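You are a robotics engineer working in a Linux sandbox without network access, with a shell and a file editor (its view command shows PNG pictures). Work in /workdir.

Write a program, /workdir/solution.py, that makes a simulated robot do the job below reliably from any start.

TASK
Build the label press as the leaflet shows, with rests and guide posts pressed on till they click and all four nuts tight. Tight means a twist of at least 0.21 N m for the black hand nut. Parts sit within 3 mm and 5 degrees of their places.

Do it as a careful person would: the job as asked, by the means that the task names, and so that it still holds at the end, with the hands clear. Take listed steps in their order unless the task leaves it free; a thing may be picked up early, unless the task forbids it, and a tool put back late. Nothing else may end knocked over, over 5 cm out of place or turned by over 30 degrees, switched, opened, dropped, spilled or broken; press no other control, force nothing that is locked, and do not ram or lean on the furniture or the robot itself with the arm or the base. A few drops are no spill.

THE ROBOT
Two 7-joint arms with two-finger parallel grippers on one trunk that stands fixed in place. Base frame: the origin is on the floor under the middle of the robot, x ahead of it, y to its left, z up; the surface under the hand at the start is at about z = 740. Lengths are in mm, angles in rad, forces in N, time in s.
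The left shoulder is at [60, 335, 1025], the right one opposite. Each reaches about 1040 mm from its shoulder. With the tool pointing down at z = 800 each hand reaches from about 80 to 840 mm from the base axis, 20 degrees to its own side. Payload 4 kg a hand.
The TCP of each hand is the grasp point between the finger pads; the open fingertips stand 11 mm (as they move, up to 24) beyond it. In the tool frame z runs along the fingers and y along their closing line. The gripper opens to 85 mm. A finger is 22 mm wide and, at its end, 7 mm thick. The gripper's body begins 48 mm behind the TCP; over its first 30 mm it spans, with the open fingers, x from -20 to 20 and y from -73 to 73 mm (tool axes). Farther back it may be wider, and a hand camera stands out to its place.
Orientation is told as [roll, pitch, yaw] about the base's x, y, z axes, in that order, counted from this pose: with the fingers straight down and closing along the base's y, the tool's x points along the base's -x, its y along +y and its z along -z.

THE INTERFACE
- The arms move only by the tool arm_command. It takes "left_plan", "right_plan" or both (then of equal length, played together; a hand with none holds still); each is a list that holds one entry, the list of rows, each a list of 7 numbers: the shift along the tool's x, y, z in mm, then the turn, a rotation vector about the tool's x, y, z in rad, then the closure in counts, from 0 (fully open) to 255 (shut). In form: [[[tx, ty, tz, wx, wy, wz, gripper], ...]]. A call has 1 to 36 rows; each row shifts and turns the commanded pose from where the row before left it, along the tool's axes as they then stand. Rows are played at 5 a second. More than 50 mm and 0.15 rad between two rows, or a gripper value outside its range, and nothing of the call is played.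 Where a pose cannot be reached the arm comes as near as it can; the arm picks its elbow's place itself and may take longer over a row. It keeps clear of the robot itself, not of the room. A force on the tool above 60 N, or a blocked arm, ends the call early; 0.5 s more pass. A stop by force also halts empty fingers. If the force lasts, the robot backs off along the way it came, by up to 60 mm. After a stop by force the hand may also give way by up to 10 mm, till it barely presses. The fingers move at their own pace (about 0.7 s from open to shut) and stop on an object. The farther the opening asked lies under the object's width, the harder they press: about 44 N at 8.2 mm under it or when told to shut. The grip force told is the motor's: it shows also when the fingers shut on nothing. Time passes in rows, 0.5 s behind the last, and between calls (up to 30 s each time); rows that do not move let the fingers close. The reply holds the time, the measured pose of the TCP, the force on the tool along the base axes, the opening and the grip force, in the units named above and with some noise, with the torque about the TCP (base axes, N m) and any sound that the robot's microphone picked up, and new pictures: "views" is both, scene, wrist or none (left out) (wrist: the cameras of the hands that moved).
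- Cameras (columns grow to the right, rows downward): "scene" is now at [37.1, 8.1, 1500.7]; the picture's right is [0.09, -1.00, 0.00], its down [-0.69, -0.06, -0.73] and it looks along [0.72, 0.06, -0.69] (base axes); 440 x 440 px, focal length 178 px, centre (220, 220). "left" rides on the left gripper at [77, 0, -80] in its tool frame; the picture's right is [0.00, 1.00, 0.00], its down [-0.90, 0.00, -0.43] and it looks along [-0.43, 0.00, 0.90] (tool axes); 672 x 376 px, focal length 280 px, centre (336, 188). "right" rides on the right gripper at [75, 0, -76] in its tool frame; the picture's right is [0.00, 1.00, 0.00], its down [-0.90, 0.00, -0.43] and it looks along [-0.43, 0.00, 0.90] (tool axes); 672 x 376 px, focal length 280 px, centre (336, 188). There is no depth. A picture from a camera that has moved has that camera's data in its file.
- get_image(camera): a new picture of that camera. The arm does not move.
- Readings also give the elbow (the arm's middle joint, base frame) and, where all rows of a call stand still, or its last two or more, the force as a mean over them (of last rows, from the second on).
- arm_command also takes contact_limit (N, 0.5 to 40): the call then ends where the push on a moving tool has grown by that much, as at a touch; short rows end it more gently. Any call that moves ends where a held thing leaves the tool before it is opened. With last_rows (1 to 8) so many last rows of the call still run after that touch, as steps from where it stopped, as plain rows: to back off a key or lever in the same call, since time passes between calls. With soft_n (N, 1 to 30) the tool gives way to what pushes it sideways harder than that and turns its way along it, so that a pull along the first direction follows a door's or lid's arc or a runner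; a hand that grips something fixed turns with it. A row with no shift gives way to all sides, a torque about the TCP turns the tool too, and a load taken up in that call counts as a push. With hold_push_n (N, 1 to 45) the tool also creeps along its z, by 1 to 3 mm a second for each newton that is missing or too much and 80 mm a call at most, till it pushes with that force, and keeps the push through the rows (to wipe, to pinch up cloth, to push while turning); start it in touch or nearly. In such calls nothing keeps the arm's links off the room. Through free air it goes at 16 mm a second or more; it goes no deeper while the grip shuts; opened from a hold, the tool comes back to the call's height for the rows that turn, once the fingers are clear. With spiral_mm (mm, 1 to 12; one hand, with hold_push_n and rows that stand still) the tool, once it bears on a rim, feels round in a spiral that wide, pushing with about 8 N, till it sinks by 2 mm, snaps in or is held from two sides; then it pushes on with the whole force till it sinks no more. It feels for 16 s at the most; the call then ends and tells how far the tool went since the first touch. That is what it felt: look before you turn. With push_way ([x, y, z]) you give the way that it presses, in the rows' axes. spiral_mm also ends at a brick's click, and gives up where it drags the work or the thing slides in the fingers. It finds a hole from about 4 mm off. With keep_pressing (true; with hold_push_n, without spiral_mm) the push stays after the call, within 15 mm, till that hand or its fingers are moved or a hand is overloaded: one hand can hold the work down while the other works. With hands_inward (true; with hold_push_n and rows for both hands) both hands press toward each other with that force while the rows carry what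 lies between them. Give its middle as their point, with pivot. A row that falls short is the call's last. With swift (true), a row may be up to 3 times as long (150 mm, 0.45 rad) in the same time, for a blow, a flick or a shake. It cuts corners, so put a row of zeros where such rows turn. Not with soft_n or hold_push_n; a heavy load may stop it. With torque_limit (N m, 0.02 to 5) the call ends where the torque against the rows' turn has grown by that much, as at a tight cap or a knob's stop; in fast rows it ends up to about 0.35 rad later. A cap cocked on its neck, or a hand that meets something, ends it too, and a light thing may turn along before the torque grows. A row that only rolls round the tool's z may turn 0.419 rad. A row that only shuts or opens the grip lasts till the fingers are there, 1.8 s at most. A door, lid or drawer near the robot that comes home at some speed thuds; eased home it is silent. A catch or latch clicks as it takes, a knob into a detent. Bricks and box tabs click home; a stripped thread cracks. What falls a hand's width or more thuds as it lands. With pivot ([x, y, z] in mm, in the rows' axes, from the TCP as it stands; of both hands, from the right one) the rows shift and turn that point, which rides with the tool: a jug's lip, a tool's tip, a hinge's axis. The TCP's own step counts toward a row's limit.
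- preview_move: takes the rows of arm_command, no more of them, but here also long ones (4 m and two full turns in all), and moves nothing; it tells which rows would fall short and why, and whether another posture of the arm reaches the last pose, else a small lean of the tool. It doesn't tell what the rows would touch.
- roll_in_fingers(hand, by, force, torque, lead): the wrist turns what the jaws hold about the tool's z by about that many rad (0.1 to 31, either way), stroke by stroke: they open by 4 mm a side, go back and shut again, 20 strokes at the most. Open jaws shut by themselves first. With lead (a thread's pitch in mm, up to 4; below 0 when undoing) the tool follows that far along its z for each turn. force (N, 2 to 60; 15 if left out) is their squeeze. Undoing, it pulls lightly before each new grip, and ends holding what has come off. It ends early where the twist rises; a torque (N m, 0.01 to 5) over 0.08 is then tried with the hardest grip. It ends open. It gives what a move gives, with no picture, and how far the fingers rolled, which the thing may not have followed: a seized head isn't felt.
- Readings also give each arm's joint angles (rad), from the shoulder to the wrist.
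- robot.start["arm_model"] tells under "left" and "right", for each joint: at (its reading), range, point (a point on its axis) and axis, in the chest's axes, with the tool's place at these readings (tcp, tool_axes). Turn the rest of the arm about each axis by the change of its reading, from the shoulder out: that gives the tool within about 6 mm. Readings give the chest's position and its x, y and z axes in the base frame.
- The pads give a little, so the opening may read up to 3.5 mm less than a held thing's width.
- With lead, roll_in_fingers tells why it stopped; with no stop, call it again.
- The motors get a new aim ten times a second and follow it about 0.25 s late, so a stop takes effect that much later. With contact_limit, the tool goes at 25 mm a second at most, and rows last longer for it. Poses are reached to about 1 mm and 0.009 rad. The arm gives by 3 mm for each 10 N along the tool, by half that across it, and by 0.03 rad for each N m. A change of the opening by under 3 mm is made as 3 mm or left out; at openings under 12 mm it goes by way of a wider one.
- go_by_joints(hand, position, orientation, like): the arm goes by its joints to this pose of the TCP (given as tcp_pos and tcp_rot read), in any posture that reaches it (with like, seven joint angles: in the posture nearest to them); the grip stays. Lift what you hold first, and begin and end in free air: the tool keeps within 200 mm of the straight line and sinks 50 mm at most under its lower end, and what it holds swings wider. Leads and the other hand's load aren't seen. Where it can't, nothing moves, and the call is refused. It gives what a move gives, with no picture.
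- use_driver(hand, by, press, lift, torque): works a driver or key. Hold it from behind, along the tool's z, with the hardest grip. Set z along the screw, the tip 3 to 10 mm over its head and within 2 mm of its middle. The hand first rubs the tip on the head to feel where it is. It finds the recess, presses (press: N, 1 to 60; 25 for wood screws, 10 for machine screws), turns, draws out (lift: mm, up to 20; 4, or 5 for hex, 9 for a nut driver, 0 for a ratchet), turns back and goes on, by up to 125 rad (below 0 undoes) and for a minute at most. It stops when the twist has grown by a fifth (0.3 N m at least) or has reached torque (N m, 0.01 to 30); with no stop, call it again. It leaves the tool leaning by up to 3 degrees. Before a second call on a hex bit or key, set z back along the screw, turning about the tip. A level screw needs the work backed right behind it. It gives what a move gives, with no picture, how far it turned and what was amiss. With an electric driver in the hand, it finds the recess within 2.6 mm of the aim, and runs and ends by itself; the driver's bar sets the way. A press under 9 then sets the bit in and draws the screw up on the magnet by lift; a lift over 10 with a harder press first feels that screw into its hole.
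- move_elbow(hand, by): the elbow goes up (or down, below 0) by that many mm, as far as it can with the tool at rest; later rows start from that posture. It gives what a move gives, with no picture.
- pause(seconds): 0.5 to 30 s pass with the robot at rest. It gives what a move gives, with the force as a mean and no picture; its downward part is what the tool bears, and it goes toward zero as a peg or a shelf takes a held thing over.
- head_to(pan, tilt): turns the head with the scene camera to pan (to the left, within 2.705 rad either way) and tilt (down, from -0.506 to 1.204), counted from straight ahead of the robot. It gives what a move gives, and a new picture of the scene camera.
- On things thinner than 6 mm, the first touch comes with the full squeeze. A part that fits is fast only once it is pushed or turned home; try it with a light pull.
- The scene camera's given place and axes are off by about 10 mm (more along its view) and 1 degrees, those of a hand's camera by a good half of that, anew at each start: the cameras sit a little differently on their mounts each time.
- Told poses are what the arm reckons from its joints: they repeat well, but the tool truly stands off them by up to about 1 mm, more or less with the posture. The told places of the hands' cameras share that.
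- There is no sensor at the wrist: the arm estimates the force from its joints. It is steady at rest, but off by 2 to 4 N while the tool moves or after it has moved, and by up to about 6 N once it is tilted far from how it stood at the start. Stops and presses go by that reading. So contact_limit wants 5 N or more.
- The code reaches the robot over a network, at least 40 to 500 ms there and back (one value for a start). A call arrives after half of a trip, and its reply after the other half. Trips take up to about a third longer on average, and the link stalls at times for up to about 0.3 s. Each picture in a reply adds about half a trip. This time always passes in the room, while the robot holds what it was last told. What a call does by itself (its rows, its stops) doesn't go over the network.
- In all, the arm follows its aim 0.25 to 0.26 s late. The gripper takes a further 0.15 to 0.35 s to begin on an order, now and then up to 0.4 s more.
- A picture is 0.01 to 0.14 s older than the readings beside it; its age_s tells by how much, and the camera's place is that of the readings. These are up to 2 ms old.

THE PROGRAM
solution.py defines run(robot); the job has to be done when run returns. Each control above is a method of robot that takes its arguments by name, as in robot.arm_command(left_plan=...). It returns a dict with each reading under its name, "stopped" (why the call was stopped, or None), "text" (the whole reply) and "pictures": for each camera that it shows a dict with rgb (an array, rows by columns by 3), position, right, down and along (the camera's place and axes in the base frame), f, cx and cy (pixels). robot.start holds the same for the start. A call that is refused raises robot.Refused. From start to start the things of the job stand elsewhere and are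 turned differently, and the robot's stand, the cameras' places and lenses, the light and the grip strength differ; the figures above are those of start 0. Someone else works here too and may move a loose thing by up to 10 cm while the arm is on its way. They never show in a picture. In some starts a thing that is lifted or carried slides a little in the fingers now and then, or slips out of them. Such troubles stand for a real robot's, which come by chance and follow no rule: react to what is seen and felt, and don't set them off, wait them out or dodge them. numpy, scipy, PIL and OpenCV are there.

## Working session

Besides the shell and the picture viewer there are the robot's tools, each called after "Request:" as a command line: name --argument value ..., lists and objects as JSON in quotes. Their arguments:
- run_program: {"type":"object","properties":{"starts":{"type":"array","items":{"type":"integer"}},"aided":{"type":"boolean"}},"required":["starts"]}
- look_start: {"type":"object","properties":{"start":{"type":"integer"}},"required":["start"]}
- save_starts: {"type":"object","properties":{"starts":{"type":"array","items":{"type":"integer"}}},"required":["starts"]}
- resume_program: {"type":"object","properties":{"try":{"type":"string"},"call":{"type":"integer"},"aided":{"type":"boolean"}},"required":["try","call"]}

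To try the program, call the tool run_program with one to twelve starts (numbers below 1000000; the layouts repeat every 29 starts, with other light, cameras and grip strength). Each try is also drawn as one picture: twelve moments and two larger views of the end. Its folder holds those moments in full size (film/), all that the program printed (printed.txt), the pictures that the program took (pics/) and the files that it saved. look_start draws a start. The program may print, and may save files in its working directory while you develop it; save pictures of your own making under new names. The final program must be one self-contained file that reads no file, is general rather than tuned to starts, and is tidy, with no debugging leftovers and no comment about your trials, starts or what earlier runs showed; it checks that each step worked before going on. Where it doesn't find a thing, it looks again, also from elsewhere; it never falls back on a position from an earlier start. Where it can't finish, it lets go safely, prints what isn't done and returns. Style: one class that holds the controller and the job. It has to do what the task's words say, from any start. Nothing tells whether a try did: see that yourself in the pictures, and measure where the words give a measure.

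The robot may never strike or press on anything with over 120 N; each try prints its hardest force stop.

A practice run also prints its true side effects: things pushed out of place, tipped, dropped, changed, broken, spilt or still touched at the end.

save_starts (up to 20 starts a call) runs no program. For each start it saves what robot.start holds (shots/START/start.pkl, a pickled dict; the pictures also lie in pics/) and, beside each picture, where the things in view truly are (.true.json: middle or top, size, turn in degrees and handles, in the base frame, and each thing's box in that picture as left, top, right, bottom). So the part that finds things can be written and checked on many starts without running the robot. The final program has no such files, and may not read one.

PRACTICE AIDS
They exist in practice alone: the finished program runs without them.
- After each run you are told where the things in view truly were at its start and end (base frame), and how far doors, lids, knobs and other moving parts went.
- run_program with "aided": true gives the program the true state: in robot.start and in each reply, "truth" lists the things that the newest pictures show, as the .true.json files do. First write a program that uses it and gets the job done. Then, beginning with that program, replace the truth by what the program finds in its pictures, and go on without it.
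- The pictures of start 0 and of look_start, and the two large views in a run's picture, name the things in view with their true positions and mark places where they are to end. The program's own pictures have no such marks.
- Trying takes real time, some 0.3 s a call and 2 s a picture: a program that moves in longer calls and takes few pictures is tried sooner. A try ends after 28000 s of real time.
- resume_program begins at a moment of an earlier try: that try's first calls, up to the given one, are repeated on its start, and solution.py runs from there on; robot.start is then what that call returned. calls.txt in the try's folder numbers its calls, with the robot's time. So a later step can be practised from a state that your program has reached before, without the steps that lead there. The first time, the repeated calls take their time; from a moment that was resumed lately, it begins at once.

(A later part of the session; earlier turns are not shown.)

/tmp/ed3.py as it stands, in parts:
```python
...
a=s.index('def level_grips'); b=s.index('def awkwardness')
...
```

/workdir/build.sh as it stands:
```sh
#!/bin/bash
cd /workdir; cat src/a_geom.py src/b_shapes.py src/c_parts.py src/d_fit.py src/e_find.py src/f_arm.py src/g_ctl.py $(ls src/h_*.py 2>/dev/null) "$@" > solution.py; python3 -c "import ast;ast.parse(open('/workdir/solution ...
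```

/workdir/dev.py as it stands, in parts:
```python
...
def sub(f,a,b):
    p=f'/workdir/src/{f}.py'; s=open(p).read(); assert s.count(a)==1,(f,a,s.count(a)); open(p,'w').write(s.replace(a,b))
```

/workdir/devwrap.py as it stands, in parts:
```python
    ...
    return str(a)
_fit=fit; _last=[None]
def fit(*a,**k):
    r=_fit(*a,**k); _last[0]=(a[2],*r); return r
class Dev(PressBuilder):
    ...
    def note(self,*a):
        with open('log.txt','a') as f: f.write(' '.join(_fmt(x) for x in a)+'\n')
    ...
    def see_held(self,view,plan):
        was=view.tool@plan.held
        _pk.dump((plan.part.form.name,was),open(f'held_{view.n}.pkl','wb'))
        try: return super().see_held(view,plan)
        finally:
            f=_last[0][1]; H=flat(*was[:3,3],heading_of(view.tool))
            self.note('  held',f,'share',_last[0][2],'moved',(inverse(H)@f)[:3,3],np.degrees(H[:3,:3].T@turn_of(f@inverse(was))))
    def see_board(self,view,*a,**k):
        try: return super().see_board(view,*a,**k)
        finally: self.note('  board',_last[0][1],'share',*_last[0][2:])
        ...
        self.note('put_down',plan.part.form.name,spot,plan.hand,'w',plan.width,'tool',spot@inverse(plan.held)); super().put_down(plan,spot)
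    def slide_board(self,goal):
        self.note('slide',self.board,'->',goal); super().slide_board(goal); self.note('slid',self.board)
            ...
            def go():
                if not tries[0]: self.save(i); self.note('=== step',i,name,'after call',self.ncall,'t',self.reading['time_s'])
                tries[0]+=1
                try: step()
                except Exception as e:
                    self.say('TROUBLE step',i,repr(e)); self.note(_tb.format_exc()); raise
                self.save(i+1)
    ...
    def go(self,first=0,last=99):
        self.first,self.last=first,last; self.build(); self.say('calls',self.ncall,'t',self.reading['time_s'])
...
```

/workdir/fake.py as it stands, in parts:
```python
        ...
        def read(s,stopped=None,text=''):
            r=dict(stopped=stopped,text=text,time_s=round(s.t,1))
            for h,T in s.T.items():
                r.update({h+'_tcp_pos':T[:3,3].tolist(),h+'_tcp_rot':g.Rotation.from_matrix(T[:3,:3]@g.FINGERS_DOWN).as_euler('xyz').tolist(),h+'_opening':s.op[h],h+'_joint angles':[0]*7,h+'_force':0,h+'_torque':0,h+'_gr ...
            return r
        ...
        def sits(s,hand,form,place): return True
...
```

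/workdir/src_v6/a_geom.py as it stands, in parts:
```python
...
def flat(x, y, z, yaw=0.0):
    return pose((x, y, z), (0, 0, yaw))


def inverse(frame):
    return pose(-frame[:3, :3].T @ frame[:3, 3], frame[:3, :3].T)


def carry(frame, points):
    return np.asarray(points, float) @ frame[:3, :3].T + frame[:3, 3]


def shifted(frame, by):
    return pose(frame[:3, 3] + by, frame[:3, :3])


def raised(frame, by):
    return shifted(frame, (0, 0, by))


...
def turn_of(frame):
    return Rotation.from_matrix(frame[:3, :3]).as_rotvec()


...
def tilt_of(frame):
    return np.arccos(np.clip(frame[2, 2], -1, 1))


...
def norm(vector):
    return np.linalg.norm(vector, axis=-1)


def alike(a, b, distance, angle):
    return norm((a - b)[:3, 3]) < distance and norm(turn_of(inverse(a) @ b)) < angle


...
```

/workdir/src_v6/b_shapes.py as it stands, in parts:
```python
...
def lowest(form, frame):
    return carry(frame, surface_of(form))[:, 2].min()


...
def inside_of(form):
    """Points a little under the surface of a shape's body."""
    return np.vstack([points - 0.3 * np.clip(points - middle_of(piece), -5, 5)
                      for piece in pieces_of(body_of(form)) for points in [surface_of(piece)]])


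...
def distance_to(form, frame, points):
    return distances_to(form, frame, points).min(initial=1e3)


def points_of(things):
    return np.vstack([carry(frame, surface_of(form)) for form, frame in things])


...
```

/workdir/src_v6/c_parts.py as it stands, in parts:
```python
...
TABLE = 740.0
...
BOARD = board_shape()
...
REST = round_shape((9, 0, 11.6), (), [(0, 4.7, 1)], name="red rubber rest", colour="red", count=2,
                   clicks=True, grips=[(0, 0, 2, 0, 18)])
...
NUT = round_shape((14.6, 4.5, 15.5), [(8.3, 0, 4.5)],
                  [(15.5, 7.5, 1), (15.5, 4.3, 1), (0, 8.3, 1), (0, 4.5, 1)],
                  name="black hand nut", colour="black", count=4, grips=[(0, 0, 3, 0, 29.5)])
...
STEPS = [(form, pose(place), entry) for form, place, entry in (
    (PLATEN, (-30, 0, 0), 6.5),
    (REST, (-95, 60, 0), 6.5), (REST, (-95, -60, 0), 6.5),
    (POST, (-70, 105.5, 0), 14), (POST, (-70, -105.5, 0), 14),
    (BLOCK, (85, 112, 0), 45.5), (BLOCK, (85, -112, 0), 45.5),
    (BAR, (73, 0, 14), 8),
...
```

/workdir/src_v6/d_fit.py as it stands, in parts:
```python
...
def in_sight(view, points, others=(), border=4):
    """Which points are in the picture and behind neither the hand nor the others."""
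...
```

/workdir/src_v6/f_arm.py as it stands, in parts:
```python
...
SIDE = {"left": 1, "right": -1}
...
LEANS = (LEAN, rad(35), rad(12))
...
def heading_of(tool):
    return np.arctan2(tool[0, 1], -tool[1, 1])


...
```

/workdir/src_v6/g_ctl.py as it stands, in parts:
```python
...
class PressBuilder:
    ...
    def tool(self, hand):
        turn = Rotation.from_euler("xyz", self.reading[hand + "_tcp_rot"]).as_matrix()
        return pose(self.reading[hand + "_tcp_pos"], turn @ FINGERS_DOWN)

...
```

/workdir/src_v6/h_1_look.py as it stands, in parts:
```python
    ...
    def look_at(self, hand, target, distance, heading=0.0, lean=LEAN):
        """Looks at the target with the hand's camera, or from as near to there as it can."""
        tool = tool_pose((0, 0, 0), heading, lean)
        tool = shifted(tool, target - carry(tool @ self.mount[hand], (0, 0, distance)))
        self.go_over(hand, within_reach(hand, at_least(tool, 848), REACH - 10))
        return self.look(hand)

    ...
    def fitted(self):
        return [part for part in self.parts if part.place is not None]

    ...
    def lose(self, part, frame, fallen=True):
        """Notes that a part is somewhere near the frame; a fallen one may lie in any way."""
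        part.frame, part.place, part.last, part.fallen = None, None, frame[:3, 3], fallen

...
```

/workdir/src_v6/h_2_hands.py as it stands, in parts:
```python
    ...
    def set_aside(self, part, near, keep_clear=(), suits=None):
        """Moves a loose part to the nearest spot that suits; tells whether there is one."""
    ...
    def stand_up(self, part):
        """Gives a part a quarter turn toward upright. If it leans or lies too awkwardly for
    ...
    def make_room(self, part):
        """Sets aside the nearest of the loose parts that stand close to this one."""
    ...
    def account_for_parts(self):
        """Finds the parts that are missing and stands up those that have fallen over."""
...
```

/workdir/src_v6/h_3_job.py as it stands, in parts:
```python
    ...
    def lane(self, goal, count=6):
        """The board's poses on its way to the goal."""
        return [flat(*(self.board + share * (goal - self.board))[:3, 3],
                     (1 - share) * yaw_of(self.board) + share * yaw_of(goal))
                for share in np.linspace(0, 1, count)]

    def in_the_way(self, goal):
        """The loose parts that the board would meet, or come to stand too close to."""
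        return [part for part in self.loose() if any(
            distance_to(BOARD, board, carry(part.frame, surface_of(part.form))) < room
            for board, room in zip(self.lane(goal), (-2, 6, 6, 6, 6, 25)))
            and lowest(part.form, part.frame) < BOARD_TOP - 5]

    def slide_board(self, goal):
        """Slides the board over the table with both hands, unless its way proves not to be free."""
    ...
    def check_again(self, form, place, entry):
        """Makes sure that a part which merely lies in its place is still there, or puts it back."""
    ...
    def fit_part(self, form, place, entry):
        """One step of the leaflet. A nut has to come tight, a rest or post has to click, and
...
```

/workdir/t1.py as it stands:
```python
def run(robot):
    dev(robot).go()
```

View /workdir/v/a.png

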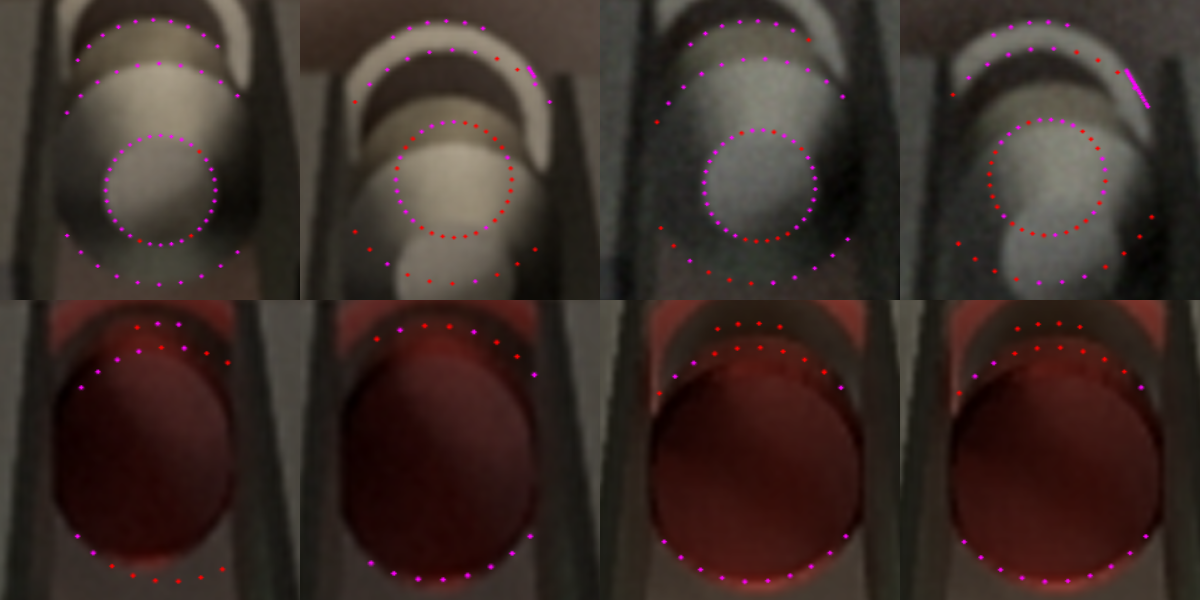

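```bash
cd /workdir && python3 - <<'E'
from dev import sub
sub('h_3_job','''        for part in self.fitted():
            if part.form is form:
                self.look_at("left", (self.board @ place)[:3, 3], 220)
                self.lose(part, self.board @ place)
                if self.sits("left", form, place):
                    part.place = place
        self.fit_part(form, place, entry)
''','''        seat = self.board @ place
        view = self.look_at("left", seat[:3, 3], 220)
        loose = [(part.form, part.frame) for part in self.loose()]
        for part in self.fitted():
            if part.form is form and in_sight(view, carry(seat, inside_of(form)), loose).mean() > 0.5:
                self.lose(part, seat)
                if self.sits("left", form, place):
                    part.place = place
        self.fit_part(form, place, entry)
''')
sub('h_3_job','''        if form.covers and not any(part.form is form for part in self.fitted()):
            self.check_again(*next(step for step in STEPS if step[0] is form.covers))
        leans, reached = ((0.0,), raised(place, entry)) if form is NUT else (LEANS, place)
        self.account_for_parts()
''','''        self.account_for_parts()
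        if form.covers and not any(part.form is form for part in self.fitted()):
            self.check_again(*next(step for step in STEPS if step[0] is form.covers))
        leans, reached = ((0.0,), raised(place, entry)) if form is NUT else (LEANS, place)
''')
sub('h_3_job','''    def move_board(self, goals):
        """Clears the way to the one of the goals that takes least, and slides the board there."""
        for _ in range(12):
            self.account_for_parts()
            if any(alike(self.board, goal, 5, 0.04) for goal in goals):
                return
            goal = min(goals, key=lambda goal: len(self.in_the_way(goal)))
            parts = self.in_the_way(goal)
            if not parts:
                self.slide_board(goal)
            elif not self.set_aside(parts[0], parts[0].frame[:3, 3],
                                    [(BOARD, board) for board in self.lane(goal)]):
                self.stand_up(parts[0])
        raise RuntimeError("the board could not be moved")
''','''    def clear_or_slide(self, goals):
        """Takes one part out of the way to the easiest goal, or else slides the board there."""
        goal = min(goals, key=lambda goal: len(self.in_the_way(goal)))
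        parts = self.in_the_way(goal)
        if not parts:
            self.slide_board(goal)
        elif not self.set_aside(parts[0], parts[0].frame[:3, 3],
                                [(BOARD, board) for board in self.lane(goal)]):
            self.stand_up(parts[0])

    def move_board(self, goals):
        """Brings the board to one of the goals."""
        for _ in range(12):
            self.account_for_parts()
            if any(alike(self.board, goal, 5, 0.04) for goal in goals):
                return
            self.clear_or_slide(goals)
        raise RuntimeError("the board could not be moved")
''')
sub('h_2_hands','''        """Sets aside the nearest of the loose parts that stand close to this one."""
        def gap(other):
            return distance_to(part.form, part.frame, points_of([(other.form, other.frame)]))

        for other in sorted(self.loose(), key=gap):
            if (other is not part and gap(other) < 30 and tilt_of(other.frame) < 0.05
                    and self.set_aside(other, other.frame[:3, 3])):
                return
        self.lose(part, part.frame)
        raise RuntimeError(f"a {part.form.name} lies where it cannot be gripped")
''','''        """Sets aside the nearest of the loose parts that stand close to this one, or else
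        slides the board away from it."""
        def gap(form, frame):
            return distance_to(form, frame, points_of([(part.form, part.frame)]))

        for other in sorted(self.loose(), key=lambda other: gap(other.form, other.frame)):
            if (other is not part and gap(other.form, other.frame) < 30
                    and tilt_of(other.frame) < 0.05 and self.set_aside(other, other.frame[:3, 3])):
                return
        goals = [shifted(self.board, (x, y, 0)) for x, y in product((0, -45, 45), repeat=2)]
        goals = [goal for goal in goals if 92 < goal[0, 3] - self.edge < 320
                 and not any(other is part for other in self.in_the_way(goal))]
        if goals and gap(BOARD, self.board) < 25 and lowest(part.form, part.frame) < TABLE + 5:
            self.clear_or_slide(goals)
            self.lose(part, part.frame)
            return
        self.lose(part, part.frame)
        raise RuntimeError(f"a {part.form.name} lies where it cannot be gripped")
''')
E
cat src/a_geom.py src/b_shapes.py; cat fake.py
```

```text
import re
from contextlib import suppress
from functools import lru_cache, partial
from itertools import islice, product
from types import SimpleNamespace

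import cv2
import numpy as np
from scipy.spatial.transform import Rotation

rad = np.radians


# ---------------------------------------------------------------- poses (4 x 4, mm)

def pose(position=(0, 0, 0), turn=(0, 0, 0)):
    """A pose from a position and a rotation vector or matrix."""
    result = np.eye(4)
    turn = np.asarray(turn, float)
    result[:3, :3] = turn if turn.ndim == 2 else cv2.Rodrigues(turn)[0]
    result[:3, 3] = position
    return result


def flat(x, y, z, yaw=0.0):
    return pose((x, y, z), (0, 0, yaw))


def inverse(frame):
    return pose(-frame[:3, :3].T @ frame[:3, 3], frame[:3, :3].T)


def carry(frame, points):
    return np.asarray(points, float) @ frame[:3, :3].T + frame[:3, 3]


def shifted(frame, by):
    return pose(frame[:3, 3] + by, frame[:3, :3])


def raised(frame, by):
    return shifted(frame, (0, 0, by))


def at_least(frame, height):
    return raised(frame, max(0, height - frame[2, 3]))


def turn_of(frame):
    return Rotation.from_matrix(frame[:3, :3]).as_rotvec()


def yaw_of(frame):
    return np.arctan2(frame[1, 0] - frame[0, 1], frame[0, 0] + frame[1, 1])


def tilt_of(frame):
    return np.arccos(np.clip(frame[2, 2], -1, 1))


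def wrap(angle, period=2 * np.pi):
    return (angle + period / 2) % period - period / 2


def norm(vector):
    return np.linalg.norm(vector, axis=-1)


def alike(a, b, distance, angle):
    return norm((a - b)[:3, 3]) < distance and norm(turn_of(inverse(a) @ b)) < angle


def about_point(frame, point, turn):
    """A pose turned about a point of its own by a rotation vector in its own axes."""
    return frame @ pose(point, turn) @ pose(-np.asarray(point))


def tool_pose(position, heading, lean):
    """The fingers lean from straight down toward the heading; the camera is on top."""
    return flat(*position, heading) @ pose(turn=(0, -lean, 0)) @ pose(turn=(np.pi, 0, 0))


# ---------------------------------------------------------------- shapes
# An edge sample is a row [x, y, z, tangent (3), painted, weight, wall], where wall is how far
# along z its twin edge lies. Boxes are (x0, x1, y0, y1, z0, z1), rods (x, y, radius, z0, z1).

def line(a, b, weight=1.0, painted=False, wall=0.0, step=3.0, most=50):
    a, b = np.array(a, float), np.array(b, float)
    count = np.clip(int(norm(b - a) / step + 0.37), 2, most)
    points = a + np.outer((np.arange(count) + 0.5) / count, b - a)
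    return np.c_[points, np.tile([*(b - a) / norm(b - a), painted, weight, wall], (count, 1))]


def circle(x, y, z, radius, weight=1.0, painted=False, wall=0.0, count=24):
    angle = np.arange(count) * 2 * np.pi / count
    c, s, one = np.cos(angle), np.sin(angle), np.ones(count)
    return np.c_[x + radius * c, y + radius * s, z * one, -s, c, 0 * one,
                 painted * one, weight * one, wall * one]


def rectangle(x0, x1, y0, y1, z, **style):
    corners = [(x0, y0, z), (x1, y0, z), (x1, y1, z), (x0, y1, z)]
    return np.vstack([line(corners[i - 1], corners[i], **style) for i in range(4)])


def uprights(x0, x1, y0, y1, z0, z1, **style):
    return np.vstack([line((x, y, z0), (x, y, z1), **style) for x in (x0, x1) for y in (y0, y1)])


def shape(edges=(), boxes=(), rods=(), outlined=(), **facts):
    """Edges to look for, solids that hide things, and rods whose outline shows."""
    return SimpleNamespace(edges=np.vstack([np.zeros((0, 9)), *edges]),
                           boxes=np.array(boxes, float).reshape(-1, 6),
                           rods=np.array(rods, float).reshape(-1, 5), outlined=outlined,
                           **{"clicks": False, "tumbles": True, "covers": None, **facts})


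def merged(members):
    """One shape from (shape, shift) members."""
    def moved(rods, by):
        return np.reshape(rods, (-1, 5)) + (by[0], by[1], 0, by[2], by[2])

    return shape([form.edges + (*by, 0, 0, 0, 0, 0, 0) for form, by in members],
                 np.vstack([form.boxes + np.repeat(by, 2) for form, by in members]),
                 np.vstack([moved(form.rods, by) for form, by in members]),
                 np.vstack([moved(form.outlined, by) for form, by in members]))


def pieces_of(form):
    """Each solid of a shape as a shape of its own."""
    if not hasattr(form, "pieces"):
        form.pieces = [shape(boxes=box) for box in form.boxes] + [shape(rods=r) for r in form.rods]
    return form.pieces


def edges_from(form, eye):
    """The edge samples of a shape, with the outlines of its rods as seen from eye."""
    found = [form.edges]
    for x, y, radius, z0, z1 in form.outlined:
        away = max(np.hypot(eye[0] - x, eye[1] - y), radius + 1e-3)
        for side in (-1, 1):
            angle = np.arctan2(eye[1] - y, eye[0] - x) + side * np.arccos(radius / away)
            at = (x + radius * np.cos(angle), y + radius * np.sin(angle))
            found.append(line((*at, z0), (*at, z1), step=2.0))
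    return np.vstack(found)


def hidden(form, points, eye, slack=0.25):
    """Which points (in the shape's frame) the shape's solids hide from the eye."""
    way = eye - points
    way = np.where(np.abs(way) < 1e-6, 1e-6, way)[:, None]
    points = points[:, None]
    result = np.zeros(len(points), bool)
    if len(form.boxes):
        a = (form.boxes[:, ::2] + slack - points) / way
        b = (form.boxes[:, 1::2] - slack - points) / way
        enter, leave = np.minimum(a, b).max(2), np.maximum(a, b).min(2)
        result |= (np.maximum(enter, 0) < np.minimum(leave, 1)).any(1)
    if len(form.rods):
        offset = points[..., :2] - form.rods[:, :2]
        a = (way[..., :2] ** 2).sum(2)
        b = (offset * way[..., :2]).sum(2)
        root = np.sqrt(np.maximum(b * b - a * ((offset ** 2).sum(2)
                                               - (form.rods[:, 2] - slack) ** 2), 0))
        low = (form.rods[:, 3] + slack - points[..., 2]) / way[..., 2]
        high = (form.rods[:, 4] - slack - points[..., 2]) / way[..., 2]
        enter = np.maximum((-b - root) / a, np.minimum(low, high))
        leave = np.minimum((-b + root) / a, np.maximum(low, high))
        result |= (np.maximum(enter, 0) < np.minimum(leave, 1)).any(1)
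    return result


def fingertip(opening):
    """How far the fingertips stand beyond the TCP."""
    return 11.0 + np.sqrt(57.15 ** 2 - (opening / 2 - 4.9) ** 2) - 43.05


def gripper_shape(opening):
    tip, half = fingertip(opening), opening / 2
    boxes = [(-36, 36, -40, 40, -140, -80)]
    for x, inner, outer, z0, z1 in ((11, half, half + 7, tip - 38, tip),
                                    (8, half + 7, half + 12, tip - 44, tip - 18),
                                    (10, half + 1, half + 18, tip - 52, tip - 36),
                                    (14, half + 6, half + 29, tip - 62, tip - 49),
                                    (20, half, min(half + 40, 73), -80, tip - 60)):
        boxes += [(-x, x, inner, outer, z0, z1), (-x, x, -outer, -inner, z0, z1)]
    return shape(boxes=boxes)


def surface_of(form, step=3.0):
    """Points all over a shape's solids."""
    if not hasattr(form, "surface"):
        points = []
        for box in form.boxes:
            ticks = [np.linspace(a, b, int((b - a) / step) + 2) for a, b in box.reshape(3, 2)]
            grid = np.stack(np.meshgrid(*ticks), -1).reshape(-1, 3)
            points.append(grid[((grid == box[::2]) | (grid == box[1::2])).any(1)])
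        for x, y, radius, z0, z1 in form.rods:
            rings = [(z, radius) for z in np.linspace(z0, z1, int((z1 - z0) / step) + 2)]
            rings += [(z, r) for z in (z0, z1) for r in np.arange(1, radius, step)]
            points += [circle(x, y, z, r, count=int(2 * r) + 4)[:, :3] for z, r in rings]
        form.surface = np.vstack(points)
    return form.surface


@lru_cache(None)
def hand_shape(opening):
    """The gripper with its camera and the wrist."""
    form = shape(boxes=[*gripper_shape(opening).boxes,
                        (36, 100, -65, 65, -115, -65), (-45, 45, -45, 45, -310, -140)])
    surface_of(form, 8.0)
    return form


def lowest(form, frame):
    return carry(frame, surface_of(form))[:, 2].min()


def body_of(form):
    """The main solids of a shape, which have its colour."""
    return getattr(form, "body", form)


def middle_of(form):
    points = surface_of(body_of(form))
    return (points.min(0) + points.max(0)) / 2


def inside_of(form):
    """Points a little under the surface of a shape's body."""
    return np.vstack([points - 0.3 * np.clip(points - middle_of(piece), -5, 5)
                      for piece in pieces_of(body_of(form)) for points in [surface_of(piece)]])


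def radius_of(form):
    return norm(form.edges[:, :2]).max()


def distances_to(form, frame, points):
    """How far each point is from a shape's solids; below zero inside them."""
    points = carry(inverse(frame), points)[:, None]
    boxes, rods = form.boxes, form.rods
    beyond_box = np.maximum(boxes[:, ::2] - points, points - boxes[:, 1::2])
    beyond_rod = np.dstack([norm(points[..., :2] - rods[:, :2]) - rods[:, 2],
                            np.maximum(rods[:, 3] - points[..., 2], points[..., 2] - rods[:, 4])])
    return np.hstack([norm(np.maximum(beyond, 0)) + np.minimum(beyond.max(2), 0)
                      for beyond in (beyond_box, beyond_rod)]).min(1)


def distance_to(form, frame, points):
    return distances_to(form, frame, points).min(initial=1e3)


def points_of(things):
    return np.vstack([carry(frame, surface_of(form)) for form, frame in things])


def cells_of(points):
    cells = np.clip((points[..., :2] + (0, 800)) / 4, 0, 399).astype(int)
    return cells[..., 0], cells[..., 1]


def height_map(things):
    """How high the table and the things on it stand, in cells of 4 mm."""
    points, ground = points_of(things), np.full((400, 400), TABLE)
    np.maximum.at(ground, cells_of(points), points[:, 2])
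    return ground


def depths_in(ground, points):
    return ground[cells_of(points)] - points[..., 2]


def overlap(a, b):
    """Whether two things, each a shape and its pose, take up much the same room."""
    return any((distances_to(*one, carry(frame, inside_of(form))) < -1).mean() > 0.15
               for one, (form, frame) in ((a, b), (b, a)))


# offline stand-in: perfect arms and perfect sight; checks the flow, the row limits and collisions along the ways
import sys,os,pickle,time,warnings; warnings.simplefilter('ignore')
import numpy as np
from types import SimpleNamespace as NS
def make(start,slips=(),topple=None,verbose=False):
    G={}; exec(compile(open('/workdir/solution.py').read(),'solution.py','exec'),G); g=NS(**G)
    D=pickle.load(open(f'/workdir/runs/016_start{start}/state_2.pkl','rb'))
    class Refused(Exception): pass
    class R:
        def __init__(s):
            s.Refused=Refused; s.T={h:g.tool_pose((560,400*d,950),0,g.LEAN) for h,d in g.SIDE.items()}; s.op={h:85. for h in g.SIDE}; s.t=0; s.n=0; s.worst={}
            s.start=s.read(); s.start['pictures']={h:dict(position=[0,0,0],right=[1,0,0],down=[0,1,0],along=[0,0,1]) for h in g.SIDE}
        def read(s,stopped=None,text=''):
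            r=dict(stopped=stopped,text=text,time_s=round(s.t,1))
            for h,T in s.T.items():
                r.update({h+'_tcp_pos':T[:3,3].tolist(),h+'_tcp_rot':g.Rotation.from_matrix(T[:3,:3]@g.FINGERS_DOWN).as_euler('xyz').tolist(),h+'_opening':s.op[h],h+'_joint angles':[0]*7,h+'_force':0,h+'_torque':0,h+'_gripper_force':0})
            return r
        def go_by_joints(s,hand,position,orientation,like):
            s.T[hand]=g.pose(position,g.Rotation.from_euler('xyz',orientation).as_matrix()@g.FINGERS_DOWN); return s.read()
        def roll_in_fingers(s,hand,**k): s.op[hand]=44.; return s.read('rose to the torque','fingers rolled: 20')
        def arm_command(s,**k):
            b=s.b; text=''; s.n+=1
            plans={h:k[h+'_plan'][0] for h in g.SIDE if h+'_plan' in k}
            assert len({len(p) for p in plans.values()})==1
            for h,rows in plans.items():
                assert 1<=len(rows)<=36
                fn=[f.function for f in __import__('inspect').stack(0)[1:9]]
                if rows[0][6]==255 and s.op[h]!=0:
                    if 'grasp' in fn: s.op[h]=s.plan.width
                    elif 'slide_board' in fn: s.op[h]=19. if b.filled(g.pose((-70,105.5,0))) else 10.
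                    elif not b.held: s.op[h]=0
                elif rows[0][6]<255: s.op[h]=float(np.interp(rows[0][6],(0,50,100,150,200,255),(85,68.3,52.4,35.2,18.4,0)))
                things=b.things(but=b.held and b.held.part) if b.board is not None else []
                pts=g.points_of(things) if things else None
                for i,r in enumerate(rows):
                    assert np.linalg.norm(r[:3])<=50 and (np.linalg.norm(r[3:6])<=0.15 or (np.linalg.norm(r[3:5])<1e-6 and np.linalg.norm(r[:3])<1e-6 and abs(r[5])<0.419)),(fn,i,r)
                    s.T[h]=s.T[h]@g.pose(r[:3],r[3:6]); s.t+=0.2
                    if g.stretch(h,s.T[h])>725: print('  far',fn[2:6],g.stretch(h,s.T[h]),s.T[h][:3,3].round())
                    if pts is not None and not {'slide_board','press_on'}&set(fn) and 'touch' not in fn:
                        near=pts[g.norm(pts-s.T[h][:3,3])<200]
                        d=g.distance_to(g.hand_shape(round(s.op[h])),s.T[h],near[::2]) if len(near) else 99
                        if b.held and 'bring' in fn and len(near) and i>1: d=min(d,g.distance_to(b.held.part.form,s.T[h]@b.held.held,near))
                        if d<0.5 and not ({'let_go','set_jaws'}&set(fn) and i<3): print('  close',round(d,1),fn[2:7],i,len(rows),s.T[h][:3,3].round())
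                    if b.held and 'bring' in fn and i==len(rows)//2:
                        s.carries=getattr(s,'carries',0)+1
                        if s.carries in slips:
                            F=s.T[h]@b.held.held; F=g.flat(*F[:3,3],g.yaw_of(F))@g.pose(turn=topple or (0,0,0)); f=b.held.part.form
                            onb=g.distance_to(g.BOARD,b.board,np.array([[*F[:2,3],750]]))<15
                            b.held.part.true=g.raised(F,(g.BOARD_TOP if onb else g.TABLE)-g.lowest(f,F)); s.op[h]=0
                            return s.read('the held thing left the tool')
                if 'press_on' in fn and 'touch' in fn: text='heard: snap'
            return s.read(None,text)
    r=R()
    class B(g.Dev):
        def note(s,*a):
            if verbose and not str(a[0]).startswith((' ','Trace')): print(*[g._fmt(x) for x in a])
        def save(s,i): pass
        def look(s,hand): return NS(tool=s.tool(hand),n=0)
        def take_in(s,*a): pass
        def see_board(s,*a): return s.board
        def see_held(s,view,plan): return view.tool@plan.held
        def sits(s,hand,form,place): return True
        def grasp(s,plan): r.plan=plan; return super().grasp(plan)
        def put_down(s,plan,spot): plan.part.true=spot; super().put_down(plan,spot)
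        def find(s,part):
            s.look_at('left' if part.last[1]>0 else 'right',part.last,290); s.look_round(part.last); part.frame=part.true; part.fallen=False
    b=B(r); r.b=b; b.load(D); b.aim=dict(r.T)
    for p in b.parts:
        if p.frame is None: p.frame=g.flat(600,0,g.TABLE) if p.form is g.STRIP else g.flat(755,-458,g.TABLE)
    return g,b,r
if __name__=='__main__':
    os.chdir('/tmp'); a=sys.argv
    g,b,r=make(int(a[1]),eval(a[2]) if len(a)>2 else (),eval(a[3]) if len(a)>3 else None,len(a)>4)
    t=time.time(); b.go(1,99); print('cpu',round(time.time()-t), 'carries',r.carries)
```

```bash
cd /workdir && cat mkres.py; cat body.txt; grep -n "INJECT" -A12 runs/031_start136/log.txt | grep -v "File\|^[0-9]*-    " | cut -c1-150; grep -n "clear_hands" -A8 runs/031_start136/log.txt | head -10 | cut -c1-150; sed -n '1,3p;56,64p' runs/031_start136/calls.txt | cut -c1-120
```

```text
# usage: mkres.py RUN STEP [LAST]  -> t_res.py with the state embedded; prints the call to resume from
import sys,base64,pickle
run,i=sys.argv[1],int(sys.argv[2]); last=sys.argv[3] if len(sys.argv)>3 else 99
raw=open(f'/workdir/runs/{run}/state_{i}.pkl','rb').read()
body=open(sys.argv[4]).read() if len(sys.argv)>4 else f'    b.go({i},{last})\n'
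open('/workdir/t_res.py','w').write(f"def run(robot):\n    b=dev(robot,{base64.b64encode(raw)!r})\n"+body)
print('resume',run,'call',pickle.loads(raw)['ncall'])
    h='right'; b.aim={x:b.tool(x) for x in SIDE}; b.closure[h]=255; b.closure['left']=0
    def tr():
        T=robot.get_image(camera='scene').get('truth') or []
        return [(t['centre'],t['yaw'],t['tilt']) for t in T if t['name'].split()[-1] in('board',) or ('nut' in t['name'] and abs(t['centre'][1]+52)<20)]
    def rep(tag):
        r=b.reading; b.note('REP',tag,r['time_s'],r[h+'_tcp_pos'],'hd %.0f'%np.degrees(heading_of(b.tool(h))),r[h+'_force'],b.opening(h),(r['stopped'] or '')[:60],r['text'][-32:].replace('\n',' '),tr())
    rng=np.random.default_rng(1); place=pose((68,-55,39.5)); R=b.tool(h)[:3,:3]; home=np.array([675.3,-53,833.5])
    for p in b.parts:
        if p.form is NUT and p.frame is not None and p.frame[1,3]>-350: part=p
    part.frame=None
    def back(xyz):
        b.aim[h]=b.tool(h); b.closure[h]=closure_for(b.opening(h)); d=heading_of(pose(turn=R))-heading_of(b.aim[h])
        b.play({h:[b.aim[h]@flat(0,0,0,-t) for t in np.linspace(0,d,int(abs(d)/0.35)+2)]}); b.move(h,pose(xyz,R),step=4)
    for k in range(14):
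        b.held=None; b.aim[h]=b.tool(h)
        if k%2==0:
            b.set_jaws(h,40); b.move(h,pose((*home[:2],home[2]+7),R),step=4); rep('released')
        s=b.call('roll_in_fingers',hand=h,by=9,lead=1.25,torque=0.42); rep('new' if k%2==0 else 'old')
        if 'limit' in s: break
        back(home+(0,0,6)); b.call('roll_in_fingers',hand=h,by=-12,lead=-1.25); rep('undone')
        b.aim[h]=b.tool(h); b.set_jaws(h,42); back(home+(0,0,7)+R@(rng.uniform(-2.2,2.2),0,0)); b.set_jaws(h,0)
        plan=SimpleNamespace(hand=h,part=part,width=29.5,opening=45,goal_turn=np.eye(4),held=inverse(b.tool(h))@flat(*home[:2],BOARD_TOP+39.5+7))
        b.held=plan; b.move(h,raised(b.aim[h],16),step=4); rep('lifted')
        tool=b.put_on(plan,place,11.5); home[:2]=(tool@plan.held)[:2,3]; b.note('REP ecc',plan.held[:3,3],'left',b.tool(h)[2,3]-tool[2,3],home)
76:INJECT red rubber rest row 9 of 20
77-  #55 138.2 l 12 [659.  143.  820.6] hd -20 err [ 0.5 -0.7 -0.2] [-0.  -0.1  0. ] F [0.5, 0.6, -2.0] T [-0.1, -0.01, -0.08] op 27.6/0.0 J [ 0.5  0.
78-TROUBLE step 2 RuntimeError('the red rubber rest slipped out of the fingers')
79-Traceback (most recent call last):
92:clear_hands
93-  #56 139.5 l 1 [658.8 143.3 820.6] hd -20 err [-0.2  0.3  0. ] [-0.1 -0.1 -0. ] F [0.0, 0.8, -2.0] T [-0.03, -0.12, -0.07] op 37.7/0.1 J [ 0.5  0.
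94-  #57 141.3 l 5 [659.1 143.6 871.3] hd -20 err [0.1 0.6 0.7] [-0.  -0.1  0. ] F [0.1, -0.6, -2.0] T [0.06, -0.17, -0.03] op 37.7/0.0 J [ 0.5  0.7  
95-  #58 144.8 l 14 [488.9 530.9 979.9] hd 0 err [-1.1  0.9 -0.1] [-0.   0.   0.1] F [0.1, 0.1, -1.2] T [0.1, -0.07, 0.08] op 37.7/0.2 J [-0.2  0.2  0
96-  #59 148.9 l 17 [759.5  32.3 950.8] hd -20 err [ 0.2  0.8 -0.2] [ 0.2 -0.   0.3] F [0.0, 0.2, -1.5] T [0.08, -0.04, -0.05] op 85.3/0.1 J [ 0.6  0.
97-  #60 view 21 left
98-  board <791.2 20.2 765.1 | -0.0 0.1 2.4> share 0.77 508.10
99-find red rubber rest [663.18 141.55 791.38] fallen True
100-  #61 151.6 l 8 [631.  155.2 976.8] hd -23 err [-0.8  0.8 -0.1] [-0.  -0.1  0.3] F [-0.1, 0.1, -1.9] T [0.14, -0.17, -0.01] op 85.3/0.1 J [ 0.5  0
--
1 5.5 s go_by_joints
2 11.2 s go_by_joints
3 15.3 s arm_command
56 139.5 s arm_command
57 141.3 s arm_command
58 144.8 s arm_command
59 148.9 s arm_command
60 149.2 s get_image
61 151.6 s arm_command
62 151.9 s get_image
63 154.8 s arm_command
64 155.0 s get_image
```

```bash
cd /workdir && sed -i "s/^    D=pickle.load(open(f'\/workdir\/runs\/016_start/    G['in_sight']=lambda v,p,*a: np.ones(len(p),bool)\n&/" fake.py && python3 - <<'E'
s=open('/workdir/devwrap.py').read()
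old=s[s.index("        try: return super().see_held(view,plan)"):s.index("    def see_board(self")]
new='''        f=None
        try:
            f=super().see_held(view,plan); return f
        finally:
            last=_last[0] if f is None else next(x for x in _last[::-1] if x[1] is f)
            f=last[1]; H=flat(*was[:3,3],heading_of(view.tool))
            self.note('  held',f,'share',last[2],'moved',(inverse(H)@f)[:3,3],np.degrees(H[:3,:3].T@turn_of(f@inverse(was))))
'''
s=s.replace(old,new).replace("_last=[None]","_last=[None,None]").replace("_last[0]=(a[2],*r)","_last[1]=_last[0]; _last[0]=(a[2],*r)")
s=s.replace("    def slide_board(self,goal):","    def make_room(self,part):\n        self.note('make_room',part.form.name); super().make_room(part)\n    def slide_board(self,goal):")
open('/workdir/devwrap.py','w').write(s)
E
cat > b2.txt <<'E'
    b.aim={x:b.tool(x) for x in SIDE}; b.ncall=58
    p=min(b.loose(REST),key=lambda p:norm(p.frame[:2,3]-(584,311))); b.lose(p,flat(663,141,791))
    b.go(2,6)
E
python3 mkres.py 031_start136 2 6 b2.txt && ./build.sh devwrap.py t_res.py
```

```text
resume 031_start136 call 49
```

Request:
resume_program --try "031_start136" --call 58 --aided true

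```text
start 136: the program ran to its end; ended at 933 s after 307 calls; force stops 0; side effects: none; picture: runs/032_start136/film.png
truly, at the start (base frame, mm): press board middle [792.0, 21.0, 776.0], turned -88.0 degrees; white platen middle [596.0, 223.0, 745.0], turned -69.0 degrees; hinge bar middle [853.0, -272.0, 759.0], turned -96.0 degrees; printing screen middle [795.0, 318.0, 750.0], turned -73.0 degrees; brass strip middle [547.0, 19.0, 745.0], turned -88.0 degrees; blue bearing block middle [747.0, -177.0, 750.0], turned -70.0 degrees; yellow bearing top middle [720.0, -322.0, 747.0], turned -106.0 degrees; blue bearing block middle [757.0, -244.0, 750.0], turned -98.0 degrees; yellow bearing top middle [744.0, -381.0, 747.0], turned -94.0 degrees; red rubber rest middle [584.0, 311.0, 746.0], turned -66.0 degrees; red rubber rest middle [628.0, 379.0, 746.0], turned -125.0 degrees; white guide post middle [570.0, 138.0, 755.0], turned -77.0 degrees; white guide post middle [630.0, -4.0, 755.0], turned -63.0 degrees; black hand nut middle [645.0, -170.0, 748.0], turned -79.0 degrees; black hand nut middle [628.0, -259.0, 748.0], turned -90.0 degrees; black hand nut middle [560.0, -301.0, 748.0], turned -111.0 degrees
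truly, at the end (base frame, mm): press board middle [608.0, 0.0, 776.0], turned -89.0 degrees; white platen middle [577.0, 0.0, 771.0], turned -89.0 degrees; hinge bar middle [836.0, -400.0, 759.0], turned -90.0 degrees; printing screen middle [795.0, 318.0, 750.0], turned -73.0 degrees; brass strip middle [560.0, 250.0, 745.0], turned -90.0 degrees; blue bearing block middle [661.0, -400.0, 750.0], turned 0.0 degrees; yellow bearing top middle [720.0, -322.0, 747.0], turned -106.0 degrees; blue bearing block middle [691.0, 113.0, 776.0], turned -90.0 degrees; yellow bearing top middle [744.0, -381.0, 747.0], turned -94.0 degrees; red rubber rest middle [513.0, -62.0, 772.0], turned 124.0 degrees; red rubber rest middle [512.0, 58.0, 772.0], turned -156.0 degrees; white guide post middle [539.0, -107.0, 781.0], turned -107.0 degrees; white guide post middle [536.0, 104.0, 781.0], turned -67.0 degrees; black hand nut middle [560.0, -225.0, 748.0], turned -79.0 degrees; black hand nut middle [628.0, -259.0, 748.0], turned -90.0 degrees; black hand nut middle [560.0, -301.0, 748.0], turned -111.0 degrees
The press is built.
calls 365 t 933.10
```

```bash
cd /workdir; grep -v "^  \|^Trace" runs/032_start136/log.txt | cut -c1-170 | head -60
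```

```text
=== step 2 fit a red rubber rest after call 58 t 144.80
find red rubber rest [663. 141. 791.] fallen True
closely red rubber rest [702.  160.5 750. ] views 21 -> <700.2 155.8 748.9 | -90.0 -49.8 -27.0> cpu 4.41
found <700.2 155.8 748.9 | -90.0 -49.8 -27.0>
stand_up red rubber rest <700.2 155.8 748.9 | -90.0 -49.8 -27.0>
make_room red rubber rest
pick hinge bar <853.3 -273.3 739.9 | -0.0 0.0 -6.5> right cost 1.34 w 8 24 hd -7 lean 25
picked True
put_down hinge bar <835.0 -400.0 740.0 | 0.0 0.0 0.0> right w 8 tool <825.5 -344.9 780.1 | 179.8 -24.9 -0.0>
find red rubber rest [700.15 155.81 748.92] fallen True
closely red rubber rest [702.  160.5 750. ] views 28 -> <700.1 155.9 748.9 | -90.0 -51.1 -26.5> cpu 4.48
found <700.1 155.9 748.9 | -90.0 -51.1 -26.5>
stand_up red rubber rest <700.1 155.9 748.9 | -90.0 -51.1 -26.5>
make_room red rubber rest
pick blue bearing block <747.8 -178.4 739.8 | 0.0 0.0 20.4> right cost 6.00 w 22 38 hd 20 lean 25
picked True
put_down blue bearing block <585.0 -125.0 740.0 | 0.0 0.0 90.0> right w 22 tool <585.0 -132.4 769.9 | 180.0 -25.2 90.2>
find red rubber rest [700.11 155.9  748.95] fallen True
closely red rubber rest [702.  160.5 750. ] views 35 -> <700.1 155.9 749.0 | -90.0 -60.2 -26.8> cpu 4.44
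found <700.1 155.9 749.0 | -90.0 -60.2 -26.8>
stand_up red rubber rest <700.1 155.9 749.0 | -90.0 -60.2 -26.8>
make_room red rubber rest
pick black hand nut <644.4 -170.4 740.0 | 0.0 0.0 0.0> right cost 1.12 w 29.50 45.50 hd 15 lean 25
picked True
put_down black hand nut <560.0 -225.0 740.0 | 0.0 0.0 0.0> right w 29.50 tool <556.0 -226.2 770.5 | -179.8 -25.1 15.0>
find red rubber rest [700.09 155.85 748.99] fallen True
closely red rubber rest [702.  160.5 750. ] views 42 -> <700.0 155.7 749.0 | 90.0 42.0 153.5> cpu 4.38
found <700.0 155.7 749.0 | 90.0 42.0 153.5>
stand_up red rubber rest <700.0 155.7 749.0 | 90.0 42.0 153.5>
make_room red rubber rest
slide <790.8 20.3 765.5 | 0.0 0.0 2.4> -> <790.8 -24.7 765.5 | 0.0 0.0 2.4>
slid <789.8 -24.8 765.5 | 0.0 0.0 3.5>
find red rubber rest [699.92 156.36 748.99] fallen True
closely red rubber rest [703.5 162.  750. ] views 50 -> <705.4 166.7 748.9 | -90.0 48.0 153.7> cpu 4.62
found <705.4 166.7 748.9 | -90.0 48.0 153.7>
stand_up red rubber rest <705.4 166.7 748.9 | -90.0 48.0 153.7>
put_down red rubber rest <610.0 300.0 740.0 | -0.0 0.0 -122.0> left w 18.00 tool <606.5 319.8 762.8 | 179.7 -65.0 -79.7>
find red rubber rest [610. 300. 740.] fallen True
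closely red rubber rest [609. 300. 750.] views 56 -> <609.9 299.5 751.6 | 180.0 0.0 -62.9> cpu 4.47
found <609.9 299.5 751.6 | 180.0 0.0 -62.9>
stand_up red rubber rest <609.9 299.5 751.6 | 180.0 0.0 -62.9>
put_down red rubber rest <635.0 -425.0 748.9 | 90.0 -32.9 -10.0> right w 18.00 tool <637.0 -414.1 769.6 | -179.9 24.6 80.1>
find red rubber rest [ 635.   -425.    748.91] fallen True
closely red rubber rest [ 628.5 -429.   750. ] views 62 -> <629.3 -423.4 749.0 | -90.0 -9.3 168.7> cpu 4.30
found <629.3 -423.4 749.0 | -90.0 -9.3 168.7>
stand_up red rubber rest <629.3 -423.4 749.0 | -90.0 -9.3 168.7>
put_down red rubber rest <660.0 -425.0 740.0 | 0.0 0.0 -99.3> right w 17.86 tool <639.6 -425.1 762.0 | -179.7 -65.1 -0.3>
find red rubber rest [ 660. -425.  740.] fallen True
closely red rubber rest [ 660.  -424.5  750. ] views 68 -> <660.5 -424.6 740.0 | 0.0 0.0 -79.1> cpu 4.27
found <660.5 -424.6 740.0 | 0.0 0.0 -79.1>
pick red rubber rest <626.8 377.7 740.0 | 0.0 -0.0 0.0> left cost 0.89 w 18 34 hd 0 lean 25
picked True
put_on left 1.49
=== step 3 fit a red rubber rest after call 254 t 676.70
pick red rubber rest <660.5 -424.6 740.0 | 0.0 0.0 -79.1> right cost 1.02 w 18 34 hd -4 lean 25
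picked True
put_on left 2.07
=== step 4 fit a white guide post after call 274 t 720.80
pick white guide post <629.5 -4.7 740.0 | -0.0 0.0 -0.0> right cost 0.66 w 19 35 hd 30 lean 25
picked True
```

```bash
cd /workdir && ./build.sh devwrap.py t1.py && timeout 500 python3 fake.py 7 2>&1 | tail -3
```

```text
The press is built.
calls 343 t 494.20
cpu 31 carries 20
```

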